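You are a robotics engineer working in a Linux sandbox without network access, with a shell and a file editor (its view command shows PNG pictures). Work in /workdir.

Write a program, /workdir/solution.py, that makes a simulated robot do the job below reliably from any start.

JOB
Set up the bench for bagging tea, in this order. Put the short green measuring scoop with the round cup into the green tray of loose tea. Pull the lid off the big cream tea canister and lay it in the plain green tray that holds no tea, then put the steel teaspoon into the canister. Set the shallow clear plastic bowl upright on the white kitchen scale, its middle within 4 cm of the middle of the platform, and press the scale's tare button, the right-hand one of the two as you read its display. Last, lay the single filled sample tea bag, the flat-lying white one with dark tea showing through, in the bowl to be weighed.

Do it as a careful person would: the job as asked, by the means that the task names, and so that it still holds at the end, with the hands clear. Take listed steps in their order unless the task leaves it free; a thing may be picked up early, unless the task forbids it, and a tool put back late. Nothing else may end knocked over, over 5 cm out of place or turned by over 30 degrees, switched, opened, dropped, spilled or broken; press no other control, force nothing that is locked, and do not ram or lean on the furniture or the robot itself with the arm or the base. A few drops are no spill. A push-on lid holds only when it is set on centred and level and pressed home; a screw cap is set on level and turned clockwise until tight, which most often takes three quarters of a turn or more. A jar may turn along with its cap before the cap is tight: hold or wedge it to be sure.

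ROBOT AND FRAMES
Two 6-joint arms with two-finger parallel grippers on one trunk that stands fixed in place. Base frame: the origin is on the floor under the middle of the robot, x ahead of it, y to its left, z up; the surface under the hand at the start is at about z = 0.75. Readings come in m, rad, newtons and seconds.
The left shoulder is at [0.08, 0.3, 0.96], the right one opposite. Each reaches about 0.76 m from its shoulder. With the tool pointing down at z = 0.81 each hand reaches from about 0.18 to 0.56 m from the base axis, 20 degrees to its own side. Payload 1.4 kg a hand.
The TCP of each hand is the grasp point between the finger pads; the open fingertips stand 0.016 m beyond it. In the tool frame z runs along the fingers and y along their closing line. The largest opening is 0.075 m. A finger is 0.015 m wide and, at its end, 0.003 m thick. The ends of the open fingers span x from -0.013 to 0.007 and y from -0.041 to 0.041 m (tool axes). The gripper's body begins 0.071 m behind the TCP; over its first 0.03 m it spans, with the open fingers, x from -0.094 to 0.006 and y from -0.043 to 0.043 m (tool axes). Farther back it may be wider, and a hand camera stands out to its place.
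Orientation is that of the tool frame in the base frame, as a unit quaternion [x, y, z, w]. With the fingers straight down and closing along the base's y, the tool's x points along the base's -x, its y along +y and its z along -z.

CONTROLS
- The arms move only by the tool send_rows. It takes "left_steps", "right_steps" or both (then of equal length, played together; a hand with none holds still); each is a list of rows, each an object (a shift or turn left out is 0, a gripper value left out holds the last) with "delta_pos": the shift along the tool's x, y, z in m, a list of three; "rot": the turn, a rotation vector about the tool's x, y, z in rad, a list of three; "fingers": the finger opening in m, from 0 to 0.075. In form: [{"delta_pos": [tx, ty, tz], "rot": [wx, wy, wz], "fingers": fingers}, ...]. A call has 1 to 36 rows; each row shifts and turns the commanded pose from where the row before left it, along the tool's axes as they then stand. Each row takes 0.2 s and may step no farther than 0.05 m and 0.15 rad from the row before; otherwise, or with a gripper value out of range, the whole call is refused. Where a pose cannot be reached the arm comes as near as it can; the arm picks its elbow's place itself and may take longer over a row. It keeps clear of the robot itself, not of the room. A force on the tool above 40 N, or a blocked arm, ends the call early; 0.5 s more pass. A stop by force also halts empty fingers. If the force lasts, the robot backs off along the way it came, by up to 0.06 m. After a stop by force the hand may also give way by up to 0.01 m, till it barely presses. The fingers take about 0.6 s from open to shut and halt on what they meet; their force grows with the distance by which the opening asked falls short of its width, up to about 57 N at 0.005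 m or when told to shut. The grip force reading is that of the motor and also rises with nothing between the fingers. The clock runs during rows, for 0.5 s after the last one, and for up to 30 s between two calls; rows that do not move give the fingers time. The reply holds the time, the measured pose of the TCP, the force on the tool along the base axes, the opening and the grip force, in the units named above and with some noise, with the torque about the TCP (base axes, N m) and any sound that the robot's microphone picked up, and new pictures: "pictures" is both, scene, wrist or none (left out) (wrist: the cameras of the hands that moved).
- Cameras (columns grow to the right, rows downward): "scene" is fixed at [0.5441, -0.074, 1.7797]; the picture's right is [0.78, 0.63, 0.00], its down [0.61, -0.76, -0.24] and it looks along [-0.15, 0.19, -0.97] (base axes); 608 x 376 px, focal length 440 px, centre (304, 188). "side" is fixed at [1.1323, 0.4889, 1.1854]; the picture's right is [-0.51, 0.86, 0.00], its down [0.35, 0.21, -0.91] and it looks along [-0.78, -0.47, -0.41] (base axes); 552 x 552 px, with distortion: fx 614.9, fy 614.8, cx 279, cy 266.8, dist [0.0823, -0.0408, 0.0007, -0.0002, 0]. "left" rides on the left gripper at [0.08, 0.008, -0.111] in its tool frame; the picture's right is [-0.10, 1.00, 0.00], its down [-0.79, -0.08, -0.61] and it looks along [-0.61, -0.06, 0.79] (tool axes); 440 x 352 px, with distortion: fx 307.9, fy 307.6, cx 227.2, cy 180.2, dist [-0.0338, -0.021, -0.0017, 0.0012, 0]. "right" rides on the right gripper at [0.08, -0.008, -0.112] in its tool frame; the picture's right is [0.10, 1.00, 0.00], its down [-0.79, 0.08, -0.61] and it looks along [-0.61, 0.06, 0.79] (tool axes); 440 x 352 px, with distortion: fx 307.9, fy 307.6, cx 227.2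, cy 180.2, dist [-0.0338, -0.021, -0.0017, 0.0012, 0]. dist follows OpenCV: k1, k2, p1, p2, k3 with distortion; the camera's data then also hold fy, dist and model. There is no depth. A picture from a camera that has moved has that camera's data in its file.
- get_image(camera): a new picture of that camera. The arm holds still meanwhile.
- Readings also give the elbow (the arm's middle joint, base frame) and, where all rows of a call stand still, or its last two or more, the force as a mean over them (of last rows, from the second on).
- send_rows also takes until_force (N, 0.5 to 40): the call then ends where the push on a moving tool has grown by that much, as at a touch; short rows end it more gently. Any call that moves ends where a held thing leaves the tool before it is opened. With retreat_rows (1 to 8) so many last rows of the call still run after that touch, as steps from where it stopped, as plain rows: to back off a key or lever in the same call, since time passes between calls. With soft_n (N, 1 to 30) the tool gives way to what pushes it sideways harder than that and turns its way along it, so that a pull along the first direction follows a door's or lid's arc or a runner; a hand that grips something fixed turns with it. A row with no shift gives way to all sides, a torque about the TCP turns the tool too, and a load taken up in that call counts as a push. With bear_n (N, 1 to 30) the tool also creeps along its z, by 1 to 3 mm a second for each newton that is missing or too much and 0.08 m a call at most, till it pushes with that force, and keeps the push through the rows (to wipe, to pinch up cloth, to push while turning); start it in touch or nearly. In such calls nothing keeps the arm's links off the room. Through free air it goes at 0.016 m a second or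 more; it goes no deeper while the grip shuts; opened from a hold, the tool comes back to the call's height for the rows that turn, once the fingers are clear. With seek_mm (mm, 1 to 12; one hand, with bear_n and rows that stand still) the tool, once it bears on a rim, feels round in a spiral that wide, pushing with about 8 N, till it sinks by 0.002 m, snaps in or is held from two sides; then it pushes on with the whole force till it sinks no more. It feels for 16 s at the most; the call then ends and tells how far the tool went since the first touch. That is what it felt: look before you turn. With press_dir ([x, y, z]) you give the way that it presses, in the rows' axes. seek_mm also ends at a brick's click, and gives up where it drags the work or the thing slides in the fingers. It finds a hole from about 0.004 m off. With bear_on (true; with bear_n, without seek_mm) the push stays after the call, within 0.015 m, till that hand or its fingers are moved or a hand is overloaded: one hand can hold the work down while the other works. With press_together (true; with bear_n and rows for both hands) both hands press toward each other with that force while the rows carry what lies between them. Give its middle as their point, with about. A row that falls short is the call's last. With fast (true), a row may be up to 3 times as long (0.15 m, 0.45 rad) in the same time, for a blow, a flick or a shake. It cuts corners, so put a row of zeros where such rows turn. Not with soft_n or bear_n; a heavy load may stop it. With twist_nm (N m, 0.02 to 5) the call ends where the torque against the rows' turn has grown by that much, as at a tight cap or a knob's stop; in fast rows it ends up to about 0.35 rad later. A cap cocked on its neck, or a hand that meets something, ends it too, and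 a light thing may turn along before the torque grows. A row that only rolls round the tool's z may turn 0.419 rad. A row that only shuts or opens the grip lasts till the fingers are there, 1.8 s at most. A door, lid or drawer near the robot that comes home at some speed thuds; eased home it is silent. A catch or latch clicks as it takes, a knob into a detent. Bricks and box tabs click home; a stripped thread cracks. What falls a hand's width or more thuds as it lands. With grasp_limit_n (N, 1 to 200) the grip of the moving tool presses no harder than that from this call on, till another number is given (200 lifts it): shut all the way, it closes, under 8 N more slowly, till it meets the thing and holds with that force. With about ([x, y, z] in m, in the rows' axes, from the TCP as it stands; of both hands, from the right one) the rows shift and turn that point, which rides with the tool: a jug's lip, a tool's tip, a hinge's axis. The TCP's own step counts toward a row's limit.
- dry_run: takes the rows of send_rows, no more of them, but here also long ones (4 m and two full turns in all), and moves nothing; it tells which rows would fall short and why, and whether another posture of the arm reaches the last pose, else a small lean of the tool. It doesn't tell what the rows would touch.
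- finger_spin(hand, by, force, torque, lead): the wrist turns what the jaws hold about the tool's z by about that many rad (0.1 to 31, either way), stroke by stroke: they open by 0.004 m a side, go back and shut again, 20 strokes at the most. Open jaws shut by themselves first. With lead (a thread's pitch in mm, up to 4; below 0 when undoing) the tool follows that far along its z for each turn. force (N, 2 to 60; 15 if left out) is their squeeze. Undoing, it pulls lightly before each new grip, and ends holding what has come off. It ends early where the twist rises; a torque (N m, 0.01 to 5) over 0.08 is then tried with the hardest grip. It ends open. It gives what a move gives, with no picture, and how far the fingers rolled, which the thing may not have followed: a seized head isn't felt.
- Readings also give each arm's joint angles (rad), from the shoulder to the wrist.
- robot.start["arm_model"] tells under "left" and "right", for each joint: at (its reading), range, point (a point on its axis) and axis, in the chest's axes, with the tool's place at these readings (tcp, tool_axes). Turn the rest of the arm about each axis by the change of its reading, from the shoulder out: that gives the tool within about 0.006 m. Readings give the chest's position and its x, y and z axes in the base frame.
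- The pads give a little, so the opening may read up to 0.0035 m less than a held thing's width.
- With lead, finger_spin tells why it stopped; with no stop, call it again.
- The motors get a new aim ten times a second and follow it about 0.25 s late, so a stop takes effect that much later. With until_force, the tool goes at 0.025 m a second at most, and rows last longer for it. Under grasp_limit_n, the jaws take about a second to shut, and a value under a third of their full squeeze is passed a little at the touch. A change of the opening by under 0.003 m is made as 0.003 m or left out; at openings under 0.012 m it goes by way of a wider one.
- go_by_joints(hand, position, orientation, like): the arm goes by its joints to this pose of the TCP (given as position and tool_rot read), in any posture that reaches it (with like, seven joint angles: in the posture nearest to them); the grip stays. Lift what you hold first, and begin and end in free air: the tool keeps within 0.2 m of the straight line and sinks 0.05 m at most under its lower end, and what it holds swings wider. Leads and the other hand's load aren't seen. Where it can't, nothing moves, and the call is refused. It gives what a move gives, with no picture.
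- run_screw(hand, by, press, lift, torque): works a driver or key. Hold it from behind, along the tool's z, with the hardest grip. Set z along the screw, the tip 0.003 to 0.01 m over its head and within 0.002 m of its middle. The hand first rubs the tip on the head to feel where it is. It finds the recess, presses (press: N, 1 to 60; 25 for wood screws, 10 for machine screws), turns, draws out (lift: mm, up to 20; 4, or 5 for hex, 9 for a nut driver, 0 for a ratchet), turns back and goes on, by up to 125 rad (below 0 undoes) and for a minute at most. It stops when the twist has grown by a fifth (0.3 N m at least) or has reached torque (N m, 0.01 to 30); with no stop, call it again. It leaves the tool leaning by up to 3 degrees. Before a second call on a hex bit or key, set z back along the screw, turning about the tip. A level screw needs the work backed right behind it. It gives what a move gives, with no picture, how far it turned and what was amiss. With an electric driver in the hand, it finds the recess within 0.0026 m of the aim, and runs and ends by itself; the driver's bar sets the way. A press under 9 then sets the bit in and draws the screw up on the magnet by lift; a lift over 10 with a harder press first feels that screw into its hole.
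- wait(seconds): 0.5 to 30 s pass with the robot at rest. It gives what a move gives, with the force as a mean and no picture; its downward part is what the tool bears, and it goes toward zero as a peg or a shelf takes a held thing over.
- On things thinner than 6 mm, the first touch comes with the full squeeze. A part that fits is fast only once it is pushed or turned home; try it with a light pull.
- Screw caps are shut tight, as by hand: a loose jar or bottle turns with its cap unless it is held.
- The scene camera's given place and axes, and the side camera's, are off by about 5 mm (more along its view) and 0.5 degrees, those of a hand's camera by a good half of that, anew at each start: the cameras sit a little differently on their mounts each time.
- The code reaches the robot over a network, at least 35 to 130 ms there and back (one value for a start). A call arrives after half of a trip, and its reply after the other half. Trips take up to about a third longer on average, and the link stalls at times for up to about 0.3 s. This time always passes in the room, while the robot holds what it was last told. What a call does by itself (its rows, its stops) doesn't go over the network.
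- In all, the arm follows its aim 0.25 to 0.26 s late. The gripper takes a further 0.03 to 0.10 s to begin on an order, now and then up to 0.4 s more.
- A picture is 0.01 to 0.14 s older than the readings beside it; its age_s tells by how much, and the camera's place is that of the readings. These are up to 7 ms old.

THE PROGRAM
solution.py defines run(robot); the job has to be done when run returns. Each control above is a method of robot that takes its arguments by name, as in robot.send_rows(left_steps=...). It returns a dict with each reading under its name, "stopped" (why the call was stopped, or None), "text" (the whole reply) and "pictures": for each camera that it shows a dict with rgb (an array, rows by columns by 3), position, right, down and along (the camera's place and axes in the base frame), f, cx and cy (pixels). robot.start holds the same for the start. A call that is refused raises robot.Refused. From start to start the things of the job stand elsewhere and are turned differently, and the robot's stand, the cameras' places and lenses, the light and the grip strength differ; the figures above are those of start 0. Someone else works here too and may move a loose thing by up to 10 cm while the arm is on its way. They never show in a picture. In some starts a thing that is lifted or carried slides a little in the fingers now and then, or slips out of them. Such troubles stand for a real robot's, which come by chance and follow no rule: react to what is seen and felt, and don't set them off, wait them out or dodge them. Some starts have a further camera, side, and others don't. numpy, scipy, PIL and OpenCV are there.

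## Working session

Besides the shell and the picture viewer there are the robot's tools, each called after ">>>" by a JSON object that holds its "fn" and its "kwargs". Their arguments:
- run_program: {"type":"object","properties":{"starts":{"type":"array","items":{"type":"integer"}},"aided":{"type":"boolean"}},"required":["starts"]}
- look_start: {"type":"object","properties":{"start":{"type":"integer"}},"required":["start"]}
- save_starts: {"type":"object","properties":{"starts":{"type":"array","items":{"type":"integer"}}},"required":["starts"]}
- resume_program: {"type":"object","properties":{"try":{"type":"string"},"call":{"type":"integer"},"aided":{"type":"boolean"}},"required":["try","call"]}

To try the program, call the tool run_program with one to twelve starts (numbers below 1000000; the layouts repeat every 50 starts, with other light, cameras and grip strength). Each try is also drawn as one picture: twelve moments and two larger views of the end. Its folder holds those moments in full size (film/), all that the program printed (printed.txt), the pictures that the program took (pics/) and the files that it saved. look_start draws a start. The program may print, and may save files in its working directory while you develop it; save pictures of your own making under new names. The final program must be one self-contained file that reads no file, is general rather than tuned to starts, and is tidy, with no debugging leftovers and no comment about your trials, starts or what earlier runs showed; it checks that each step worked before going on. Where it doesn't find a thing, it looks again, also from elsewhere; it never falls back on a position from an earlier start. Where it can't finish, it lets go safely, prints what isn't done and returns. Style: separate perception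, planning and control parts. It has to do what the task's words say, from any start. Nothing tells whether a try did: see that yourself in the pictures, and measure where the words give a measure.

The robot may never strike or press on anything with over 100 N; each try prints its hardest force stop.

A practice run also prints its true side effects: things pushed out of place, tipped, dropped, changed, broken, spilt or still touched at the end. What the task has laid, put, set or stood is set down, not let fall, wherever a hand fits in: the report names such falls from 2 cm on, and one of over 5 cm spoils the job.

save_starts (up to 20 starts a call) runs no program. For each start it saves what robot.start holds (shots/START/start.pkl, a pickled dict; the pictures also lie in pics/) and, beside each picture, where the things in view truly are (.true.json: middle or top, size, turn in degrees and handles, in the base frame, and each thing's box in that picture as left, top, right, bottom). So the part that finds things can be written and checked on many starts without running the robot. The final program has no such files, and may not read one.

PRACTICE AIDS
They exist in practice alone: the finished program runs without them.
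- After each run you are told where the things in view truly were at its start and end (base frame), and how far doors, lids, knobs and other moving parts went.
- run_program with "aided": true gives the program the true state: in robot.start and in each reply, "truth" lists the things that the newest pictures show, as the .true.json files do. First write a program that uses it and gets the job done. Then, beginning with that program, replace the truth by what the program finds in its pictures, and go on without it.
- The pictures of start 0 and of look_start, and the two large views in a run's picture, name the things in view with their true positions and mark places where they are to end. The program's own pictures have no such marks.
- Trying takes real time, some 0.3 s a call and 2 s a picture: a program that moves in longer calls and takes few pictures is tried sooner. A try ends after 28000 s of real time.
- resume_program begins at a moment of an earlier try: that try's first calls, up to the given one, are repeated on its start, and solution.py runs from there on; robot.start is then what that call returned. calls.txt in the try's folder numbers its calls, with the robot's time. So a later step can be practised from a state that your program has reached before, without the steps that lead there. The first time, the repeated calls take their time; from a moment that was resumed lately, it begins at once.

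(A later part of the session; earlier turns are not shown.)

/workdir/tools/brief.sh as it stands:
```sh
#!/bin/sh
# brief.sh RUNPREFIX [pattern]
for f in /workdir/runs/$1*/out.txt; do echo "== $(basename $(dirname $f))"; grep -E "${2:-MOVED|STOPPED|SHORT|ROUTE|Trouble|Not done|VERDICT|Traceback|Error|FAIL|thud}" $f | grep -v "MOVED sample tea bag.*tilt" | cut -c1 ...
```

```bash
cd /workdir && tools/brief.sh 044 "TRIAL|STOPPED" 110; tail -12 runs/044_start116/out.txt | cut -c1-200
```

```text
== 044_start116
[35|53s] STOPPED stopped in row 3 (left hand): the held thing left the tool; the commanded pose is now the mea
[38|55s] TRIAL left 1.9/32/87/-13 1.9/32/87/-14 STOP 0.0/40/97/-180
== 044_start121
[50|67s] TRIAL left 6.8/42/0/-8 6.8/43/1/-8 6.8/42/0/-8
[94|116s] TRIAL left 6.8/43/1/-8 6.8/43/1/-8 6.8/43/1/-9
[136|163s] TRIAL left 6.7/42/2/-8 6.7/42/2/-9 6.7/42/2/-9
[179|213s] TRIAL left 6.7/42/13/-8 6.7/42/14/-9 6.5/42/14/-9
[219|259s] TRIAL left 6.5/39/12/-8 6.5/39/13/-9 6.5/39/13/-9
[260|305s] TRIAL left 6.5/42/14/-7 6.5/42/14/-8 6.5/42/14/-8
[301|351s] TRIAL left 6.5/38/18/-7 6.5/39/18/-7 6.5/38/18/-8
[343|399s] TRIAL left 6.5/42/18/-7 6.5/42/18/-7 6.5/42/18/-8
[383|445s] TRIAL left 6.5/41/18/-7 6.5/40/18/-8 6.5/40/18/-8
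[424|492s] TRIAL left 6.8/37/1/-8 6.8/37/1/-8 6.8/37/1/-9
[465|538s] TRIAL left 6.8/42/3/-7 6.8/41/2/-8 6.8/41/2/-8
[511|589s] TRIAL left 6.8/40/0/-7 6.8/40/0/-8 6.8/40/0/-9
[537|620s] STOPPED stopped in row 3 (left hand): the held thing left the tool; the commanded pose is now the m
[541|624s] TRIAL left 6.8/39/4/-8 6.8/39/4/-7 STOP 0.0/0/5/-108
[583|671s] TRIAL left 6.7/41/5/-7 6.7/41/5/-7 6.7/40/5/-9
== 044_start126
[33|44s] STOPPED stopped in row 2 (right hand): the held thing left the tool; the commanded pose is now the me
[37|47s] TRIAL right 7.0/40/7/-11 STOP 0.0/42/0/-43
[78|88s] TRIAL right 7.0/42/4/-11 7.0/42/3/-13 7.0/42/4/-13
[103|117s] STOPPED stopped in row 2 (right hand): the held thing left the tool; the commanded pose is now the 
[107|120s] TRIAL right 7.0/44/4/-12 STOP 0.0/0/13/-41
[149|162s] TRIAL right 6.7/26/13/-11 6.7/27/13/-13 6.7/27/13/-13
[188|202s] TRIAL right 6.4/44/12/-12 6.4/44/14/-13 6.4/44/13/-13
[229|243s] TRIAL right 7.0/44/5/-11 7.0/44/5/-13 7.0/44/5/-13
[269|283s] TRIAL right 6.7/44/5/-12 6.7/44/5/-12 6.7/44/5/-13
[309|324s] TRIAL right 6.7/38/5/-12 6.7/39/5/-13 6.7/38/5/-13
[348|364s] TRIAL right 7.0/42/4/-11 7.0/42/4/-13 7.0/42/4/-13
[388|405s] TRIAL right 6.7/41/9/-12 6.7/40/9/-13 6.7/41/8/-13
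[428|445s] TRIAL right 7.0/40/4/-11 7.0/40/4/-13 7.0/39/4/-13
[468|485s] TRIAL right 7.0/43/6/-12 7.0/42/6/-12 7.0/43/6/-15
[508|526s] TRIAL right 6.7/41/1/-11 6.7/42/0/-13 6.7/41/1/-14
[550|567s] TRIAL right 6.7/47/2/-12 6.7/46/2/-13 6.7/47/2/-13
== 044_start160
[49|64s] TRIAL left 6.5/44/0/-13 6.5/44/0/-14 6.5/43/0/-14
[93|110s] TRIAL left 6.8/30/0/-13 6.8/31/0/-14 6.8/30/1/-14
[135|154s] TRIAL left 6.8/41/1/-13 6.8/42/1/-13 6.8/42/1/-13
[177|198s] TRIAL left 6.8/42/1/-13 6.8/42/1/-14 6.8/42/1/-14
[219|242s] TRIAL left 6.8/29/9/-13 6.8/29/9/-13 6.8/29/9/-15
[260|286s] TRIAL left 6.5/29/13/-13 6.5/29/14/-15 6.5/29/14/-14
[301|329s] TRIAL left 6.5/31/11/-14 6.5/31/12/-15 6.5/31/12/-15
[344|375s] TRIAL left 6.5/33/12/-13 6.5/34/12/-14 6.5/34/12/-14
[385|419s] TRIAL left 6.5/41/3/-12 6.5/41/3/-14 6.5/41/3/-15
[427|463s] TRIAL left 6.8/28/1/-13 6.8/28/1/-15 6.8/28/1/-15
[468|507s] TRIAL left 6.8/33/2/-13 6.8/34/2/-15 6.8/33/2/-15
[508|550s] TRIAL left 6.8/27/1/-14 6.8/27/4/-16 6.8/27/4/-17
[550|594s] TRIAL left 6.5/42/1/-14 6.5/42/2/-16 6.5/42/1/-15
[592|639s] TRIAL left 6.5/45/3/-14 6.5/44/3/-16 6.5/44/3/-15
[5|6s]    see#0 S bag q1.00 [ 328 -245  750] yaw1 err [-12   5   0] 1
[7|18s]    see#1 l scale q1.15 [ 525 -115  752] yaw-14 err [-4 -1  2] 1 tw [2.4 1.  0.3]
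[9|23s]    see#2 l bowl q1.20 [366  50 750] yaw-0 err [-4  0  0]  tw [ 0.  -0.   0.1]
[14|33s]    see#4 l spoon q1.00 [ 324 -132  752] yaw83 err [-2 -3  2] 1 tw [ 0.2  0.1 -0.3]
[14|33s] hold spoon left [ 321 -155  768] pit12 lat-9 roll-36 rm0.35
[18|38s]    conf#5 l spoon q0.95 [ 320 -143  751] yaw83 err [ -6 -14   1] 1 tw [-0.  -0.   0.1]
[28|46s]     steps z/press/f 15/0/0 12/0/2 7/0/2 7/3/3 6/7/6 6/11/6
[28|46s]   at spoon err [0 0 7] deg [-0.2 -0.   0.1] lead [-2  3 -8] f [ 4.  -6.   3.7] open 26.3 0.1 T[ 326 -129  757] yaw82 tilt0 z[750 764]
[29|48s]   shut spoon err [-2 -1  7] deg [-0.8  0.4  0.2] lead [ 0  4 -8] f [ 1.1 -2.2  2.9] open 1.9 32.2 T[ 326 -131  761] yaw73 tilt87 z[740 783]
[35|53s] STOPPED stopped in row 3 (left hand): the held thing left the tool; the commanded pose is now the measured one
[37|54s] SOUND heard: thud
[38|55s] TRIAL left 1.9/32/87/-13 1.9/32/87/-14 STOP 0.0/40/97/-180
```

```bash
cd /workdir && cat build.sh && wc -l src/*.py && cat src/35_plan.py
```

```text
#!/bin/sh
cd /workdir
if [ "$1" = final ]; then cat src/*.py | grep -vE '^\s*(note|judged|stepped|routed)\(' > solution.py; else cat src/*.py dev/truth.py dev/harness.py $1 > solution.py; fi
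python3 -m py_compile solution.py
  156 src/10_head.py
  513 src/20_vision.py
  237 src/30_kin.py
  209 src/35_plan.py
  167 src/40_control.py
  186 src/45_bench.py
  326 src/50_job.py
 1794 total


# ----- How to take and where to put each thing ---------------------------------------

@dataclass
class Grasps:
    """Ways to take a thing: where the fingers meet it, the tool's axes, and how well each is liked."""
    contacts: np.ndarray
    axes: np.ndarray
    liking: np.ndarray
    seated: np.ndarray = None     # axes that would take it untilted, where the grip tilts it


@dataclass
class Rests:
    """Ways to put a thing down: the spot under its anchor, its axes, and how well each is liked."""
    spots: np.ndarray
    axes: np.ndarray
    liking: np.ndarray


@dataclass
class Handling:
    grasps: callable
    pad: np.ndarray        # the point between the fingers that meets the thing, in the tool frame
    body: np.ndarray       # points round the thing, in its frame
    opening: float         # on the way in and out
    widths: tuple          # the opening reads between these while the thing is held
    hover: float           # how far above the grasp the last look is taken
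    entry: float           # from how far above it is lowered into its place
    shut: float = 0.0
    squeeze: float = 200
    flat: bool = False     # it is taken with the fingertips on the table
    sink: float = 0.01     # how far below the planned height it is lowered at most
    snug: float = 0.0      # how far it is slid toward its lower side before it is let go
    anchor: tuple = (0.0, 0.0, 0.0)


@dataclass
class Hold:
    """A pose in which a hand takes a thing, in the thing's frame, and the thing's pose in that hand."""
    local_place: np.ndarray
    local_axes: np.ndarray
    thing_place: np.ndarray
    thing_axes: np.ndarray

    def pose(self, thing):
        return thing.point(self.local_place), turn('z', thing.yaw) @ self.local_axes

    def in_hand(self, points):
        return self.thing_place + points @ self.thing_axes.T


def rim_pinches(thing, heading, radius, height, wall_slope):
    """One finger inside a cup and one outside, on the side toward the shoulder."""
    swing, pitch, roll, lean = grid(sweep(-60, 60, 7.5), sweep(18, 50, 4), np.radians([-90, 90]), sweep(-22, -2, 5))
    liking = -0.25 * np.abs(swing) - np.abs(pitch - wall_slope) - 0.5 * np.abs(lean + np.radians(12))
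    contacts = thing.place + height * UP - radius * direction(heading + swing)
    axes, seated = (tool_axes(heading + swing, angle, roll, lean) for angle in (pitch, wall_slope))
    return Grasps(contacts, axes, liking, seated)


def scoop_grasps(scoop, heading):
    grasps = rim_pinches(scoop, heading, 0.0215, 0.013, np.radians(18))
    from_handle = np.abs(bearing(scoop.local(grasps.contacts)))
    grasps.liking -= 3 * np.maximum(np.radians(62) - from_handle, 0)
    return grasps


def bowl_grasps(bowl, heading):
    return rim_pinches(bowl, heading, 0.072, 0.021, np.radians(22))


def knob_grasps(lid, heading):
    swing, pitch, roll = grid(sweep(-20, 20, 20), sweep(0, 40, 5), sweep(-90, 90, 45))
    liking = -0.25 * np.abs(swing) - 0.3 * np.abs(pitch - np.radians(15)) - 0.2 * np.abs(roll)
    contacts = np.tile(lid.place + KNOB_HEIGHT * UP, (len(roll), 1))
    return Grasps(contacts, tool_axes(heading + swing, pitch, roll), liking)


def across_grasps(thing, alongs, pitches, tilts):
    """The fingers close across a flat thing, their tips on the table, best at the first of the places along it."""
    along, reverse, pitch, tilt = grid(alongs, [0, np.pi], pitches, tilts)
    axes = turn('z', thing.yaw + reverse) @ turn('x', tilt) @ tool_axes(0.0, pitch)
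    liking = -0.4 * np.abs(pitch - np.radians(5)) - 13 * tilt ** 2 - 10 * np.abs(along - alongs[0])
    return Grasps(thing.point(along[:, None] * [1, 0, 0]), axes, liking)


def spoon_grasps(spoon, _heading):
    return across_grasps(spoon, [-0.026, -0.036, -0.046], sweep(-40, 40, 5), sweep(-16, 16, 8))


def bag_grasps(bag, _heading):
    return across_grasps(bag, [-0.020], sweep(-20, 40, 5), [0.0])


HANDLING = {
    'scoop': Handling(
        scoop_grasps, pad=np.array([0, 0, 0.014]),
        body=np.r_[ring(0.018, 0.0, 8), ring(SCOOP_RADIUS, SCOOP_HEIGHT, 8), [[SCOOP_HANDLE, 0, SCOOP_HEIGHT]]],
        opening=0.024, widths=(0.0012, 0.012), hover=0.05, entry=0.06, squeeze=15),
    'lid': Handling(
        knob_grasps, pad=np.array([-0.002, 0, 0.009]), body=ring(LID_RADIUS, 0.0, 24),
        opening=0.046, widths=(0.012, 0.027), hover=0.04, entry=0.07, snug=0.012),
    'spoon': Handling(
        spoon_grasps, pad=np.array([0.001, 0, 0.016]), body=path([(-0.07, 0, 0.003), (0.072, 0, 0.005)], 0.01),
        opening=0.026, widths=(0.0007, 0.014), hover=0.045, entry=0.11, squeeze=30, flat=True, sink=0.014,
        anchor=(0.07, 0, 0.005)),
    'bowl': Handling(
        bowl_grasps, pad=np.array([0, 0, 0.014]), body=np.r_[ring(0.047, 0.0, 12), ring(BOWL_RADIUS, BOWL_HEIGHT, 16)],
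        opening=0.030, widths=(0.0012, 0.014), hover=0.05, entry=0.04, squeeze=20),
    'bag': Handling(
        bag_grasps, pad=np.array([0.003, 0, 0.016]), body=frame(BAG_HALF - 0.008, 0.0, 0.02),
        opening=OPEN, widths=(0.03, 0.06), hover=0.03, entry=0.05, shut=0.038, flat=True, sink=-0.004),
}


def upright_rests(spots, spot_liking, most_tilt):
    """Any turn about z on any of the spots, tilted no more than this."""
    tilts = np.r_[[[0, 0, 0]], *(ring(tilt, count=8) for tilt in np.radians([most_tilt / 2, most_tilt]))]
    spot, yaw, tilt = grid(np.arange(len(spots)), sweep(0, 348, 12), np.arange(len(tilts)))
    liking = spot_liking[spot] - 1.5 * np.linalg.norm(tilts[tilt], axis=1)
    return Rests(spots[spot], rotation(tilts[tilt]) @ turn('z', yaw), liking)


TEA_SPOTS = np.array([(x, 0, TEA_DEPTH) for x in (-0.075, -0.06, -0.04, 0.04, 0.06, 0.075)])


def scoop_rests(tea_tray, bare):
    """On the tea, where it is bare."""
    return upright_rests(tea_tray.point(TEA_SPOTS), 2 * (bare - bare.max()), 16)


def lid_rests(tray):
    """The lid is wider than the tray's floor, so it is laid with one edge on the floor and one against the wall."""
    along, side, nod, yaw = grid([-0.045, -0.02, 0.0, 0.02, 0.045], [-1, 1], sweep(-8, 8, 4), sweep(0, 348, 12))
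    axes = turn('z', tray.yaw) @ turn('y', nod) @ turn('x', side * np.radians(30)) @ turn('z', yaw)
    spots = tray.point(np.c_[along, side * 0.010, np.full(len(side), TRAY_FLOOR)])
    return Rests(spots, axes, -1.5 * np.abs(nod) - 2 * np.abs(along))


def spoon_rests(canister):
    """Its head in the tea, as deep as the hand gets it, and its handle slanting up to just inside the rim."""
    height, slant, toward, spin = grid([0.01, 0.02, 0.03], sweep(20, 36, 8), sweep(0, 345, 15), sweep(0, 345, 15))
    axes = turn('z', toward) @ turn('y', np.pi / 2 - slant) @ turn('x', spin)
    past_middle = np.maximum((CAN_HEIGHT + 0.01 - height) * np.tan(slant) - 0.044, 0.0)
    return Rests(canister.place + height[:, None] * UP + past_middle[:, None] * direction(toward), axes,
                 -0.5 * np.abs(slant - np.radians(28)) - 20 * (height - 0.01))


def bowl_rests(scale, neighbours):
    """Near the platform's middle, where it leaves the buttons free and touches none of the neighbours."""
    offsets = np.c_[(*grid([0.004, 0.01], np.arange(-0.016, 0.017, 0.004), [PLATFORM_HEIGHT]),)]
    spots = scale.point(offsets)
    rims = spots[:, None] + ring(BOWL_RADIUS, BOWL_HEIGHT - 0.012)
    gaps = np.min([np.full(len(spots), 0.015)] + [thing_distance(thing, rims).min(1) for thing in neighbours], 0)
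    best = np.argmax(gaps - 0.3 * np.linalg.norm(offsets[:, :2] - [0.01, 0], axis=1))
    return upright_rests(spots[[best]], np.zeros(1), 10)


def bag_rests(bowl):
    return upright_rests(bowl.point([[0, 0, 0.005]]), np.zeros(1), 12)


def plan_release(kinematics, handling, hold, rests, obstacles):
    """The best pose of the hand for putting down what it holds, with its merit."""
    axes = rests.axes @ hold.thing_axes.T
    origins = rests.spots - apply(rests.axes, handling.anchor)
    origins[:, 2] = rests.spots[:, 2] - (rests.axes[:, 2] @ handling.body.T).min(1)
    places = origins - apply(axes, hold.thing_place)
    value = rests.liking - 0.03 * np.linalg.norm(rotation_vector(axes @ TOOL_DOWN), axis=1)
    value += merit(kinematics, places, axes, handling.opening, obstacles, 0.09)
    best = value.argmax()
    return value[best], places[best], axes[best]


def plan_hold(kinematics, thing, rests, obstacles):
    """The best way for this arm to take the thing so that it can also put it down, with its merit."""
    handling = HANDLING[thing.kind]
    grasps = handling.grasps(thing, kinematics.heading(thing.place))
    places = grasps.contacts - grasps.axes @ handling.pad
    values = grasps.liking + merit(kinematics, places, grasps.axes, handling.opening, obstacles, 0.08)
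    seated = grasps.axes if grasps.seated is None else grasps.seated
    best, best_value = None, -np.inf
    for i in np.argsort(-values)[:80]:
        if values[i] <= best_value:
            break
        hold = Hold(thing.local(places[i]), turn('z', -thing.yaw) @ grasps.axes[i],
                    handling.pad + (thing.place - grasps.contacts[i]) @ seated[i], seated[i].T @ turn('z', thing.yaw))
        value = values[i] + plan_release(kinematics, handling, hold, rests, obstacles)[0]
        if value > best_value:
            best, best_value = hold, value
    return best_value, best


PRESSING_TIP = np.array([0.003, 0.0, 0.0155])


def plan_press(kinematics, scale, obstacles):
    """The pose, in the scale's frame, in which the shut fingers touch the tare button, with its merit."""
    button = scale.point(TARE_BUTTON)
    swing, pitch, roll = grid(sweep(-30, 30, 15), sweep(0, 40, 5), sweep(-90, 90, 15))
    axes = tool_axes(kinematics.heading(button) + swing, pitch, roll)
    places = button - axes @ PRESSING_TIP
    values = merit(kinematics, places, axes, 0.0, obstacles, 0.08) - 0.3 * level_distance(button, kinematics.base)
    values -= 0.3 * pitch + 0.2 * np.abs(swing) + 0.1 * np.abs(roll)
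    values -= 1.5 * np.maximum((axes @ turn('y', -CAMERA_SLANT))[:, 2, 2] + 0.6, 0)     # the camera looks down steeply
    best = values.argmax()
    return values[best], Hold(scale.local(places[best]), turn('z', -scale.yaw) @ axes[best], None, None)
```

```bash
cd /workdir && cat src/50_job.py && cat dev/x_cycle.py
```

```text
# =====================================================================================
# The job
# =====================================================================================

KINDS_AT_START = ('tea tray', 'plain tray', 'scoop', 'canister', 'spoon', 'bowl', 'scale', 'basket', 'bag')
BOWL_SET_WITHIN = 0.032      # of the platform's middle, which leaves a margin for a later nudge
BOWL_KEPT_WITHIN = 0.038


class Job:
    """The steps. Each one raises Interrupted unless it ends with its result seen or heard."""

    ATTEMPTS = 6

    def __init__(self, robot):
        self.arms = [Arm(robot, 'left'), Arm(robot, 'right')]
        self.bench = Bench(robot, self.arms)
        self.bare = np.ones(len(TEA_SPOTS))
        self.moved = set()    # the things that have been in a hand

    # ----- Moving a thing -----

    def piece(self, kind):
        """What the fingers take: the thing, or the lid of a shut canister."""
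        thing = self.bench.things[kind]
        return Thing('lid', thing.place + LID_SEAT * UP) if kind == 'canister' else thing

    def plan(self, arm, kind, rests):
        return plan_hold(arm.kinematics, self.piece(kind), rests(), self.bench.obstacles(kind))

    def choose_arm(self, kind, rests):
        values = [self.plan(arm, kind, rests)[0] for arm in self.arms]
        if max(values) == -np.inf:
            return self.bench.nearest_arm(self.bench.things[kind].place)
        return self.arms[np.argmax(values)]

    def holds(self, arm, handling):
        arm.stay()
        return handling.widths[0] < arm.opening < handling.widths[1]

    def take(self, arm, kind, rests):
        """Measures a thing from afar and again from just above, and grips it."""
        bench, handling = self.bench, HANDLING[self.piece(kind).kind]
        hold = self.plan(arm, kind, rests)[1]
        for _ in range(3):
            bench.inspect(arm, kind, hold and hold.pose(self.piece(kind))[1])
            hold = self.plan(arm, kind, rests)[1]
            if not hold:
                raise Interrupted(f'the {arm.side} hand finds no way to take the {kind}')
            place, axes = hold.pose(self.piece(kind))
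            note('hold', kind, arm, place, axes)
            arm.travel(place + handling.hover * UP, axes, bench.obstacles(), place[2], handling.opening)
            arm.reach(place + handling.hover * UP, axes, 0.003, 2)
            if bench.confirm(arm, bench.things[kind]):
                break
            arm.shun()
        else:
            raise Interrupted(f'the {kind} was lost from sight')
        place, axes = hold.pose(self.piece(kind))
        if handling.flat:     # tilted fingers leave the table as they shut, so the hand has to follow them down
            arm.lower(place, axes, 0.012, 0.011, 0.002 + 0.7 * handling.opening * abs(axes[2, 1]))
        else:
            arm.lower(place, axes)
        note('at', kind, arm, place, axes)
        arm.load = hold.in_hand(handling.body)
        arm.grip(handling.shut, handling.squeeze)
        note('shut', kind, arm, place, axes)
        if not self.holds(arm, handling):
            raise Interrupted(f'the fingers missed the {kind}')
        self.moved.add(self.piece(kind).kind)
        bench.change('canister', 'open canister') if kind == 'canister' else bench.forget(kind)
        return hold

    def carry(self, arm, handling, hold, target, rests):
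        """Takes what the hand holds to above the target. Gives the pose in which to let go."""
        value, place, axes = plan_release(arm.kinematics, handling, hold, rests(), self.bench.obstacles())
        note('release', target, arm, place, axes)
        if value == -np.inf:
            raise Interrupted(f'the {arm.side} hand finds no way into the {target}')
        arm.travel(place + handling.entry * UP, axes, self.bench.obstacles(), place[2])
        note('over', target, arm, place, axes)
        return place, axes

    def put(self, arm, handling, hold, target, rests):
        """Lifts what the hand holds, carries it to the target, follows that if it was moved, and sets it down."""
        bench = self.bench
        arm.rise(0.03)
        note('lifted', target, arm, arm.place, arm.axes)
        place, axes = self.carry(arm, handling, hold, target, rests)
        if bench.looks_moved(target, bench.scene_view()):
            bench.locate(target)
            place, axes = self.carry(arm, handling, hold, target, rests)
        if not self.holds(arm, handling):
            raise Interrupted('the hand has lost what it held')
        arm.lower(place, axes, handling.sink)
        if handling.snug:
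            arm.shift(limited((axes @ hold.thing_axes)[:, 2] * [1, 1, 0], handling.snug), 0.006)
        note('down', target, arm, place, axes)
        if handling.shut:     # a thing that is arched between the fingers sinks flat as they open by degrees
            for width in np.linspace(handling.shut, handling.opening, 6)[1:-1]:
                arm.grip(width)
        self.let_go(arm, handling.opening)
        note('left', target, arm, place, axes)

    def let_go(self, arm, opening):
        arm.load = None
        arm.grip(opening)
        arm.rise(0.06)

    def put_back(self, arm, handling, place, axes):
        arm.travel(place + handling.entry * UP, axes, self.bench.obstacles(), place[2])
        arm.lower(place, axes, handling.sink)
        self.let_go(arm, handling.opening)
        raise Interrupted('the hand has put back what it took')

    def put_down(self, arm, handling):
        arm.descend(np.r_[arm.place[:2], TABLE_Z + FINGER_TIP])
        self.let_go(arm, handling.opening)
        raise Interrupted('the hand has put down what it took')

    def transfer(self, kind, target, rests, arm):
        """Moves a thing to the target; if that can't be done, back to where it was, or else straight down."""
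        handling = HANDLING[self.piece(kind).kind]
        hold = self.take(arm, kind, rests)
        put = partial(self.put, arm, handling, hold, target, rests)
        put_back = partial(self.put_back, arm, handling, arm.place, arm.axes)
        put_down = partial(self.put_down, arm, handling)
        for move in [put] * 4 + [put_back] * 2 + [put_down] * 2:
            try:
                return move()
            except Interrupted:
                if arm.load is None or not self.holds(arm, handling):
                    raise
        raise Interrupted(f'the {kind} could not be put down')

    def recover(self):
        """Frees the fingers and takes the hands up and away."""
        for arm in self.arms:
            arm.shun()
            if arm.opening < 0.024 or arm.load is not None:
                self.let_go(arm, min(arm.opening + 0.025, OPEN))
        self.bench.park(*self.arms)

    # ----- The steps -----

    def inspect(self, kind, arm=None):
        return self.bench.inspect(arm or self.bench.nearest_arm(self.bench.things[kind].place), kind)

    def put_scoop(self):
        bench = self.bench

        def rests():
            return scoop_rests(bench.things['tea tray'], self.bare)

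        def is_done():
            tray = self.inspect('tea tray')
            self.bare = bare_tea(bench.view, tray, TEA_SPOTS)
            return 'scoop' in self.moved and scoop_in_tea(bench.view, tray)

        bench.locate('tea tray', 'plain tray')
        if is_done():
            return
        if 'scoop' not in bench.things:
            bench.locate('scoop')
        self.transfer('scoop', 'tea tray', rests, self.choose_arm('scoop', rests))
        if not is_done():
            raise Interrupted('the scoop is not in the tea')

    def lay_lid(self):
        bench = self.bench

        def rests():
            return lid_rests(bench.things['plain tray'])

        def is_done():
            tray = self.inspect('plain tray')
            return lid_in_tray(bench.view, tray)

        bench.locate('plain tray')
        if 'lid' in self.moved and is_done():
            return
        if 'open canister' in bench.things and bench.shows_as('open canister', 'canister'):
            bench.change('open canister', 'canister')
        kind = 'lid' if 'open canister' in bench.things else 'canister'
        if kind not in bench.things:
            bench.locate(kind)
        self.transfer(kind, 'plain tray', rests, self.choose_arm(kind, rests))
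        if not is_done():
            raise Interrupted('the lid is not in the plain tray')

    def put_spoon(self):
        bench = self.bench

        def rests():
            return spoon_rests(bench.things['open canister'])

        def is_done():
            for arm in self.arms:
                canister = self.inspect('open canister', arm)
                if spoon_in_canister(bench.view, canister):
                    return True
            return False

        bench.locate('open canister')
        if 'spoon' in self.moved and is_done():
            return
        if 'spoon' not in bench.things:
            bench.locate('spoon')
        arm = self.choose_arm('spoon', rests)
        self.inspect('open canister', arm)
        self.transfer('spoon', 'open canister', rests, arm)
        if not is_done():
            # Steel that mirrors the tea may not show. It was felt until it was let go inside the canister,
            # so it is in there unless it is seen lying elsewhere.
            bench.survey('spoon')
            if 'spoon' in bench.things:
                raise Interrupted('the spoon is not in the canister')

    def bowl_is_on_scale(self, tolerance):
        scale, bowl = self.inspect('scale front'), self.inspect('bowl')
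        judged('bowl', level_distance(bowl.place, scale.place), scale.local(bowl.place))
        return level_distance(bowl.place, scale.place) < tolerance

    def set_bowl(self, tolerance):
        bench = self.bench
        scale = 'scale front' if 'scale front' in bench.things or 'bowl' in self.moved else 'scale'

        def rests():
            return bowl_rests(bench.things[scale], bench.obstacles(scale, 'bowl'))

        bench.locate(scale, 'bowl')
        if 'bowl' in self.moved and self.bowl_is_on_scale(tolerance):
            return
        arm = self.choose_arm('bowl', rests)
        self.inspect(scale, arm)
        bench.change(scale, 'scale front')
        scale = 'scale front'
        self.transfer('bowl', scale, rests, arm)
        bench.things['bowl'] = bench.supported(Thing('bowl', rests().spots[0]))
        if not self.bowl_is_on_scale(tolerance):
            raise Interrupted('the bowl is not on the middle of the scale')

    def press_tare(self):
        bench = self.bench
        bench.locate('scale front')

        def plan(arm):
            return plan_press(arm.kinematics, bench.things['scale front'], bench.obstacles('scale front'))

        arm = max(self.arms, key=lambda candidate: plan(candidate)[0])
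        scale = bench.inspect(arm, 'scale front', plan(arm)[1].pose(bench.things['scale front'])[1])
        value, hold = plan(arm)
        if value == -np.inf:
            raise Interrupted('the hand finds no way to the tare button')
        place, axes = hold.pose(scale)
        note('hold', 'tare', arm, place, axes)
        back = -axes[:, 2]
        arm.travel(place + 0.045 * back + 0.02 * UP, axes, bench.obstacles(), place[2], 0.0)
        for height in (0.045 * back + 0.02 * UP, 0.03 * UP):
            arm.reach(place + height, axes)
            scale = bench.confirm(arm, scale)
            if not scale:
                raise Interrupted('the buttons were lost from sight')
            place = hold.pose(scale)[0]
        clicked = arm.press(place, axes)
        arm.follow([place + 0.015 * UP, place + 0.06 * back + 0.02 * UP], [arm.aim_axes] * 2, 0.012)
        if not clicked:
            raise Interrupted('the tare button did not click')

    def tare_bowl(self):
        self.set_bowl(BOWL_SET_WITHIN)
        self.press_tare()
        if not self.bowl_is_on_scale(BOWL_KEPT_WITHIN):
            raise Interrupted('the bowl has left the middle of the scale')

    def lay_bag(self):
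        bench = self.bench

        def rests():
            return bag_rests(bench.things['bowl'])

        def is_done():
            bowl = self.inspect('bowl')
            return 'bag' in self.moved and bag_in_bowl(bench.view, bowl)

        bench.locate('bowl')
        if is_done():
            return
        if 'bag' not in bench.things:
            bench.locate('bag')
        self.transfer('bag', 'bowl', rests, self.choose_arm('bag', rests))
        if not is_done():
            raise Interrupted('the bag is not in the bowl')

    def attempt(self, step):
        """Tries a step until it has worked, and tells whether it has."""
        for attempt in range(self.ATTEMPTS):
            try:
                if attempt:
                    self.recover()
                step()
                for arm in self.arms:
                    arm.kinematics.shunned.clear()
                return True
            except Interrupted as trouble:
                print(f'Trouble: {trouble}.')
        return False

    def do(self):
        steps = [('put the scoop into the tea', self.put_scoop),
                 ('lay the lid in the plain tray', self.lay_lid),
                 ('put the teaspoon into the canister', self.put_spoon),
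                 ('set the bowl on the scale and press the tare button', self.tare_bowl),
                 ('lay the sample bag in the bowl', self.lay_bag),
                 ('leave the bowl on the middle of the scale', partial(self.set_bowl, BOWL_KEPT_WITHIN))]
        self.attempt(partial(self.bench.survey, *KINDS_AT_START))
        while steps and self.attempt(steps[0][1]):
            steps.pop(0)
        self.attempt(self.recover)
        print('Not done: ' + '; '.join(name for name, _ in steps) + '.' if steps else 'The bench is set up.')


def run(robot):
    Job(robot).do()

# ---- experiment: the spoon is taken and put back again and again ----
def do(self):
    b=self.bench; b.survey('tea tray','plain tray','canister','spoon','bowl','scale','basket','bag')
    can=b.things['canister']; _obs=b.obstacles; b.obstacles=lambda *a:[replace(t,kind='open canister') if t.kind=='canister' else t for t in _obs(*a)]; rests=lambda: spoon_rests(can); h=HANDLING['spoon']
    def st(arm):
        r=arm.robot.get_image(camera=arm.side); t=TRUTH['teaspoon']; return '%.1f/%.0f/%d/%d'%(1000*arm.opening,arm.reply[arm.side+'_gripper_force'],t.get('tilt',0),1000*(t['centre'][2]-arm.place[2]))
    arm=self.choose_arm('spoon',rests); b.inspect(arm,'scale'); b.inspect(arm,'bowl')
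    for n in range(14):
        try:
            b.locate('spoon')
            self.take(arm,'spoon',rests); place,axes=arm.place,arm.axes; out=[st(arm)]
            try:
                arm.rise(0.03); out.append(st(arm))
                arm.reach(place+0.1*UP,axes,0.008,2,0.028); out.append(st(arm))
                arm.lower(place,axes,0.003)
            except Interrupted as e: out.append('STOP '+st(arm))
            self.let_go(arm,h.opening)
            dprint('TRIAL',arm.side,*out)
        except Interrupted as e:
            dprint('TRIAL',arm.side,e); self.recover(); arm.kinematics.shunned.clear()
        if TRUTH['teaspoon']['centre'][2]<0.7: break
Job.do=do
def verdict(spy): pass
```

```bash
cd /workdir && cat src/40_control.py && cat src/45_bench.py
```

```text
# =====================================================================================
# Control
# =====================================================================================

class Interrupted(Exception):
    """A step went otherwise than planned and has to be begun afresh."""


class Arm:
    """Moves one arm. It keeps the pose last commanded, since the soft joints trail it.

    Axes given to its moves are the true ones; the aim and the routes are kept as read.
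    """

    MAX_ROWS = 36
    MAX_TURN = 0.12       # in one row
    MAX_LEAD = 0.022      # how far the command may run ahead of the hand while it settles
    STILL = {'delta_pos': [0.0, 0.0, 0.0]}

    def __init__(self, robot, side):
        self.robot, self.side = robot, side
        self.kinematics = Kinematics(robot.start['arm_model'][side], np.array(robot.start['chest position']))
        self.camera = HandCamera(self.kinematics)
        self.load = None      # points round what the hand holds, in the tool frame
        self.clicked = False
        self.read(robot.start)
        self.aim_place, self.aim_axes = self.place, self.read_axes

    @property
    def axes(self):
        return self.kinematics.as_true(self.place, self.read_axes)

    def read(self, reply):
        self.reply = reply
        self.place = np.array(reply[f'{self.side}_position'])
        self.read_axes = Rotation.from_quat(reply[f'{self.side}_tool_rot']).as_matrix()
        self.opening = reply[f'{self.side}_opening']
        self.clicked |= bool(re.search(r'heard: .*click', reply.get('text', '')))

    def send(self, rows, **options):
        for first in range(0, len(rows), self.MAX_ROWS):
            try:
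                self.read(self.robot.send_rows(**{f'{self.side}_steps': rows[first:first + self.MAX_ROWS]}, **options))
                trouble = self.reply['stopped'] or ('out of reach' in self.reply['text'] and 'it fell short')
            except self.robot.Refused as refusal:
                trouble = refusal
            if trouble:
                self.aim_place, self.aim_axes = self.place, self.read_axes
                raise Interrupted(f'the {self.side} arm was stopped: {trouble}')

    def shun(self):
        """Later plans keep away from the pose that the hand is in."""
        self.kinematics.shunned.append((self.place, self.axes))

    def follow(self, places, read_axes, pace, opening=None):
        """Commands a move through these poses, by no more than the pace in a row."""
        places = np.r_[self.aim_place[None], places]
        turns = Rotation.from_matrix(np.r_[self.aim_axes[None], read_axes])
        lengths, angles = np.linalg.norm(np.diff(places, axis=0), axis=1), (turns[:-1].inv() * turns[1:]).magnitude()
        marks = np.r_[0, np.cumsum(np.maximum(lengths / pace, angles / self.MAX_TURN) + 1e-6)]
        at = np.linspace(0, marks[-1], int(marks[-1]) + 2)[1:]
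        rows = []
        for place, axes in zip(between(at, marks, places), Slerp(marks, turns)(at).as_matrix()):
            rows.append({'delta_pos': ((place - self.aim_place) @ self.aim_axes).tolist(),
                         'rot': rotation_vector(self.aim_axes.T @ axes).tolist()})
            self.aim_place, self.aim_axes = place, axes
        if opening is not None:
            rows[0]['fingers'] = opening
        self.send(rows)

    def shift(self, vector, pace=0.02):
        self.follow([self.aim_place + vector], [self.aim_axes], pace)

    def reach(self, place, axes, tolerance=0.0015, tries=4, pace=0.02):
        """Moves straight until the hand itself, and not just the command, is at this pose."""
        read_axes = self.kinematics.as_read(place, axes)
        for _ in range(tries):
            miss, twist = place - self.place, rotation_vector(read_axes @ self.read_axes.T)
            if np.linalg.norm(miss) < tolerance and np.linalg.norm(twist) < 0.02:
                break
            lead, swing = self.aim_place - self.place, rotation_vector(self.aim_axes @ self.read_axes.T)
            self.follow([place + limited(lead, self.MAX_LEAD)], [rotation(limited(swing, 0.06)) @ read_axes], pace)

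    def travel(self, place, axes, obstacles, lowest=SAFE_LEVEL, opening=None):
        """Rises, swings over the obstacles, setting the fingers meanwhile, and comes down to about this pose."""
        goal = (place, self.kinematics.as_read(place, axes))
        places, read_axes = plan_route(self.kinematics, (self.place, self.read_axes), goal,
                                       max(self.opening, opening or 0.0), obstacles, lowest, self.load)
        pace = 0.045 if self.load is None else 0.028
        if places[0, 2] > self.place[2] + 0.002:
            self.reach(places[0], self.axes, 0.008, 2, pace)
        self.follow(places, read_axes, pace, opening)
        if places[-1, 2] > place[2] + 0.002:
            self.follow([place], [goal[1]], 0.025)

    def lower(self, place, axes, deeper=0.0, firmness=0.006, lasting=0.002):
        """Lines up above this place and descends on it."""
        self.reach(place + 0.03 * UP, axes, 0.002, 3)
        self.descend(place, deeper, firmness, lasting)

    def descend(self, place, deeper=0.0, firmness=0.006, lasting=0.002):
        """Comes down from free air above this place to that much below it, or until something bears the hand.

        It is borne once it lags its command by the firmness more than in free air; that is then eased to lasting.
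        """
        self.shift(-0.016 * UP, 0.008)
        trail = self.place[2] - self.aim_place[2]
        while self.place[2] > place[2] - deeper + 0.001:
            press = self.place[2] - self.aim_place[2] - trail
            stepped(self, place, press)
            if press > firmness:
                self.shift((press - lasting) * UP)
                break
            sideways = limited((place - self.place)[:2], 0.004) * 0.7 * (press < 0.003)
            self.shift(np.r_[sideways, -np.clip(self.place[2] - place[2] + deeper, 0.002, 0.004)])

    def press(self, place, axes):
        """Pushes down on a button at this place, a little past its click. Tells whether it has clicked."""
        self.clicked = False
        self.lower(place, axes)
        note('touch', 'tare', self, place, axes)
        while not self.clicked and self.place[2] - self.aim_place[2] < 0.028 and self.place[2] > place[2] - 0.015:
            self.shift(-0.004 * UP)
            note('press', 'tare', self, place, axes)
        self.shift(-0.009 * UP)
        note('pressed', 'tare', self, place, axes)
        return self.clicked

    def rise(self, height):
        """Goes straight up by about this much, gently at first."""
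        place, axes = self.place, self.axes
        height = min(height, ceiling(self.kinematics, place, self.read_axes) - place[2])
        self.follow([place + min(height, 0.02) * UP], [self.read_axes], 0.007)
        self.reach(place + height * UP, axes, 0.012, 2, 0.012)

    def stay(self, row=STILL, **options):
        """Keeps the hand in its place for a row.

        A soft thing that gives way between the fingers can stop the call, which is then given again.
        """
        try:
            self.send([row], **options)
        except Interrupted:
            self.send([row], **options)

    def grip(self, opening, force=200):
        self.stay({'fingers': opening}, grasp_limit_n=force)

    def look(self):
        """A view from the hand's camera, without what the hand holds."""
        self.stay(pictures='wrist')
        view = self.camera.view(self.reply['pictures'][self.side], self.place, self.read_axes, self.opening)
        if self.load is not None:
            view.hide(self.place + self.load @ self.axes.T, 0.006)
        return view

    def hide_in(self, view):
        """Marks what the arm and its load cover in another camera's view."""
        elbow, pitch_joint, centre, _ = self.kinematics.chain(self.kinematics.inverse(self.place, self.read_axes)[0])
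        joints = np.array([self.kinematics.base, elbow, pitch_joint, centre])
        for link, radius in enumerate((0.06, 0.055, 0.07)):
            view.hide(joints[link:link + 2], radius)
        view.hide(self.place + hand_balls(self.opening)[:, :3] @ self.axes.T, 0.025)
        if self.load is not None:
            view.hide(self.place + self.load @ self.axes.T, 0.015)


# =====================================================================================
# Keeping track of the bench
# =====================================================================================

PARKING = {'left': (np.array([0.22, 0.50, 1.0]), tool_axes(np.radians(50), np.radians(5))),
           'right': (np.array([0.26, -0.34, 1.0]), tool_axes(np.radians(-10), np.radians(5)))}
BENCH_MIDDLE, BENCH_SPAN = np.array([0.56, 0.0, TABLE_Z]), (0.28, 0.5)
LOOKOUTS = [np.array([x, y, TABLE_Z]) for x in (0.40, 0.60) for y in (-0.28, -0.09, 0.10, 0.29)]
# The second of each pair shows best from above, so it is placed by its distance from the first.
NEIGHBOURS = {'tea tray': 'plain tray', 'scale': 'basket'}


class KnownThings(dict):
    """Things by their kind. Asking for one whose place isn't known interrupts the step that needs it."""

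    def __missing__(self, kind):
        raise Interrupted(f'the place of the {kind} is not known')


class Bench:
    """Knows where the things are, from the scene camera and, more exactly, from the cameras on the hands."""

    def __init__(self, robot, arms):
        self.robot, self.arms = robot, arms
        self.things = KnownThings()
        self.overhead = {}            # where the scene camera last saw each thing
        self.overhead_views = {}      # and the view in which it did
        self.offset = np.zeros(3)     # from there to where the hands find it
        self.doubted = []             # what the scene camera saw and a hand's camera then didn't
        self.view = None              # the latest view from a hand

    def obstacles(self, *left_out):
        things = [thing for kind, thing in self.things.items() if kind not in left_out]
        if 'plain tray' in self.things:
            tray = self.things['plain tray']
            beside = [tray.point([0, side * (TRAY_HALF[1] + 0.025 + CLUTTER_HALF[1]), 0]) for side in (-1, 1)]
            things.append(Thing('clutter', max(beside, key=lambda place: place[1]), tray.yaw))
        return things

    def change(self, kind, new_kind):
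        """The same thing is from now on known by other looks."""
        for known in (self.things, self.overhead):
            if kind in known:
                known[new_kind] = replace(known.pop(kind), kind=new_kind)
        self.overhead_views[new_kind] = self.overhead_views.get(kind)

    def forget(self, kind):
        self.things.pop(kind, None)
        self.overhead.pop(kind, None)

    def park(self, *arms):
        """Takes these arms out of the way and out of the scene camera's view."""
        for arm in arms:
            place, axes = PARKING[arm.side]
            if np.linalg.norm(arm.place - place) > 0.04:
                arm.travel(place, axes, self.obstacles(), place[2])

    def find(self, view, guess, span, known, trusted=False):
        """Looks for a thing near the guess. The empty bags in the basket are never taken for the sample."""
        basket = known.get('basket') if guess.kind == 'bag' else None
        if basket:
            view = view.without(basket.point(frame(BASKET_HALF - 0.005, BASKET_HEIGHT)))
        sighting = sight(view, guess, span, trusted)
        return None if sighting and basket and thing_distance(basket, sighting.thing.place) < 0 else sighting

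    def supported(self, thing):
        """The thing on the level of what lies under its place."""
        scale = self.things.get('scale front')
        if thing.kind == 'bowl' and scale and level_distance(thing.place, scale.place) < PLATFORM_RADIUS + 0.01:
            return standing(thing.kind, thing.place, TABLE_Z + PLATFORM_HEIGHT)
        return standing(thing.kind, thing.place, TABLE_Z + TRAY_FLOOR * (thing.kind == 'scoop'))

    # ----- With the scene camera -----

    def scene_view(self):
        view = View(self.robot.get_image(camera='scene')['pictures']['scene'])
        for arm in self.arms:
            arm.hide_in(view)
        return view

    def looks_moved(self, kind, view, least_likeness=0.5):
        return kind in self.overhead and likeness(self.overhead_views[kind], view, self.overhead[kind]) < least_likeness

    def shows_as(self, kind, other_kind):
        """Whether a known thing has, from above, these other looks."""
        self.park(*self.arms)
        guess = replace(self.things[kind].shifted(-self.offset), kind=other_kind)
        return sight(self.scene_view(), guess, 0.05) is not None

    def survey(self, *kinds):
        """Parks the arms and looks for these things from above: near where they were, else over the whole bench."""
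        self.park(*self.arms)
        view = self.scene_view()
        for kind in kinds:
            if kind in self.overhead and not self.looks_moved(kind, view, 0.85):
                continue
            guesses = [(self.things[kind].shifted(-self.offset), 0.125)] if kind in self.things else []
            for guess, span in guesses + [(self.supported(Thing(kind, BENCH_MIDDLE)), BENCH_SPAN)]:
                sighting = self.find(view, guess, span, self.overhead)
                if sighting and self.supported(sighting.thing).level != guess.level:
                    sighting = self.find(view, self.supported(sighting.thing), 0.03, self.overhead)
                if sighting and not any(doubt.kind == kind and level_distance(doubt.place, sighting.thing.place) < 0.01
                                        for doubt in self.doubted):
                    self.note_overhead(sighting.thing, view)
                    break
            else:
                self.overhead.pop(kind, None)

    def note_overhead(self, seen, view):
        """Moves a known thing as far as it has moved in the scene camera, unless a hand has seen that already."""
        known, before, thing = self.things.get(seen.kind), self.overhead.get(seen.kind), seen.shifted(self.offset)
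        if known:
            options = [known]
            if before:
                options.append(replace(known.shifted((seen.place - before.place) * [1, 1, 0]), yaw=seen.yaw))
            nearest = min(options, key=lambda option: level_distance(option.place, thing.place))
            if level_distance(nearest.place, thing.place) < 0.035:
                thing = nearest
        self.things[seen.kind], self.overhead[seen.kind], self.overhead_views[seen.kind] = thing, seen, view

    # ----- With the cameras on the hands -----

    def note_sighting(self, arm, sighting):
        if not sighting:
            return None
        arm.camera.learn(sighting)
        self.view = self.view.twisted(sighting.twist)
        thing = self.things[sighting.thing.kind] = sighting.thing
        above, neighbour = self.overhead.get(thing.kind), self.overhead.get(NEIGHBOURS.get(thing.kind))
        if thing.kind in NEIGHBOURS and above and level_distance(above.place, thing.place) < 0.04:
            self.offset = (thing.place - above.place) * [1, 1, 0]
            if neighbour:
                self.things[neighbour.kind] = neighbour.shifted(self.offset)
        return thing

    def confirm(self, arm, thing):
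        """Measures a thing once more from where the hand is."""
        self.view = arm.look()
        return self.note_sighting(arm, confirm(self.view, thing))

    def look_at(self, arm, points, like=None):
        self.park(*(other for other in self.arms if other is not arm))
        value, place, axes = plan_look(arm.kinematics, points, self.obstacles(), like)
        if value == -np.inf:
            raise Interrupted(f'the {arm.side} hand finds no place to look from')
        arm.travel(place, axes, self.obstacles(), opening=OPEN if arm.load is None else None)
        self.view = arm.look()

    def inspect(self, arm, kind, like=None):
        """A known thing as the hand's camera measures it; if it isn't seen from two sides, it has to be found anew."""
        guess = self.things[kind]
        points = guess.point(np.concatenate([outline.points for outline in LOOKS[kind].outlines])[::4])
        for _ in range(2):
            self.look_at(arm, points, like)
            if kind in NEIGHBOURS.values() and kind in self.overhead:
                return guess
            thing = self.note_sighting(arm, self.find(self.view, guess, 0.12, self.things, trusted=True))
            if thing:
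                return thing
            arm.shun()
        if kind in self.overhead:
            self.doubted.append(self.overhead[kind])
        self.forget(kind)
        raise Interrupted(f'the {kind} is not where it was')

    def nearest_arm(self, place):
        return min(self.arms, key=lambda arm: level_distance(arm.kinematics.base, place))

    def seek(self, kind):
        """Looks over the bench with the hands' cameras, place by place."""
        for spot in LOOKOUTS:
            arm = self.nearest_arm(spot)
            self.look_at(arm, spot + ring(0.13, count=16))
            if self.note_sighting(arm, self.find(self.view, self.supported(Thing(kind, spot)), 0.16, self.things)):
                return
        self.doubted.clear()
        raise Interrupted(f'the {kind} was not found')

    def locate(self, *kinds):
        """Makes sure that the places of these things are known, and brings those of the others up to date."""
        self.survey(*dict.fromkeys([*self.overhead, *kinds]))
        for kind in kinds:
            if kind not in self.things:
                self.seek(kind)
```

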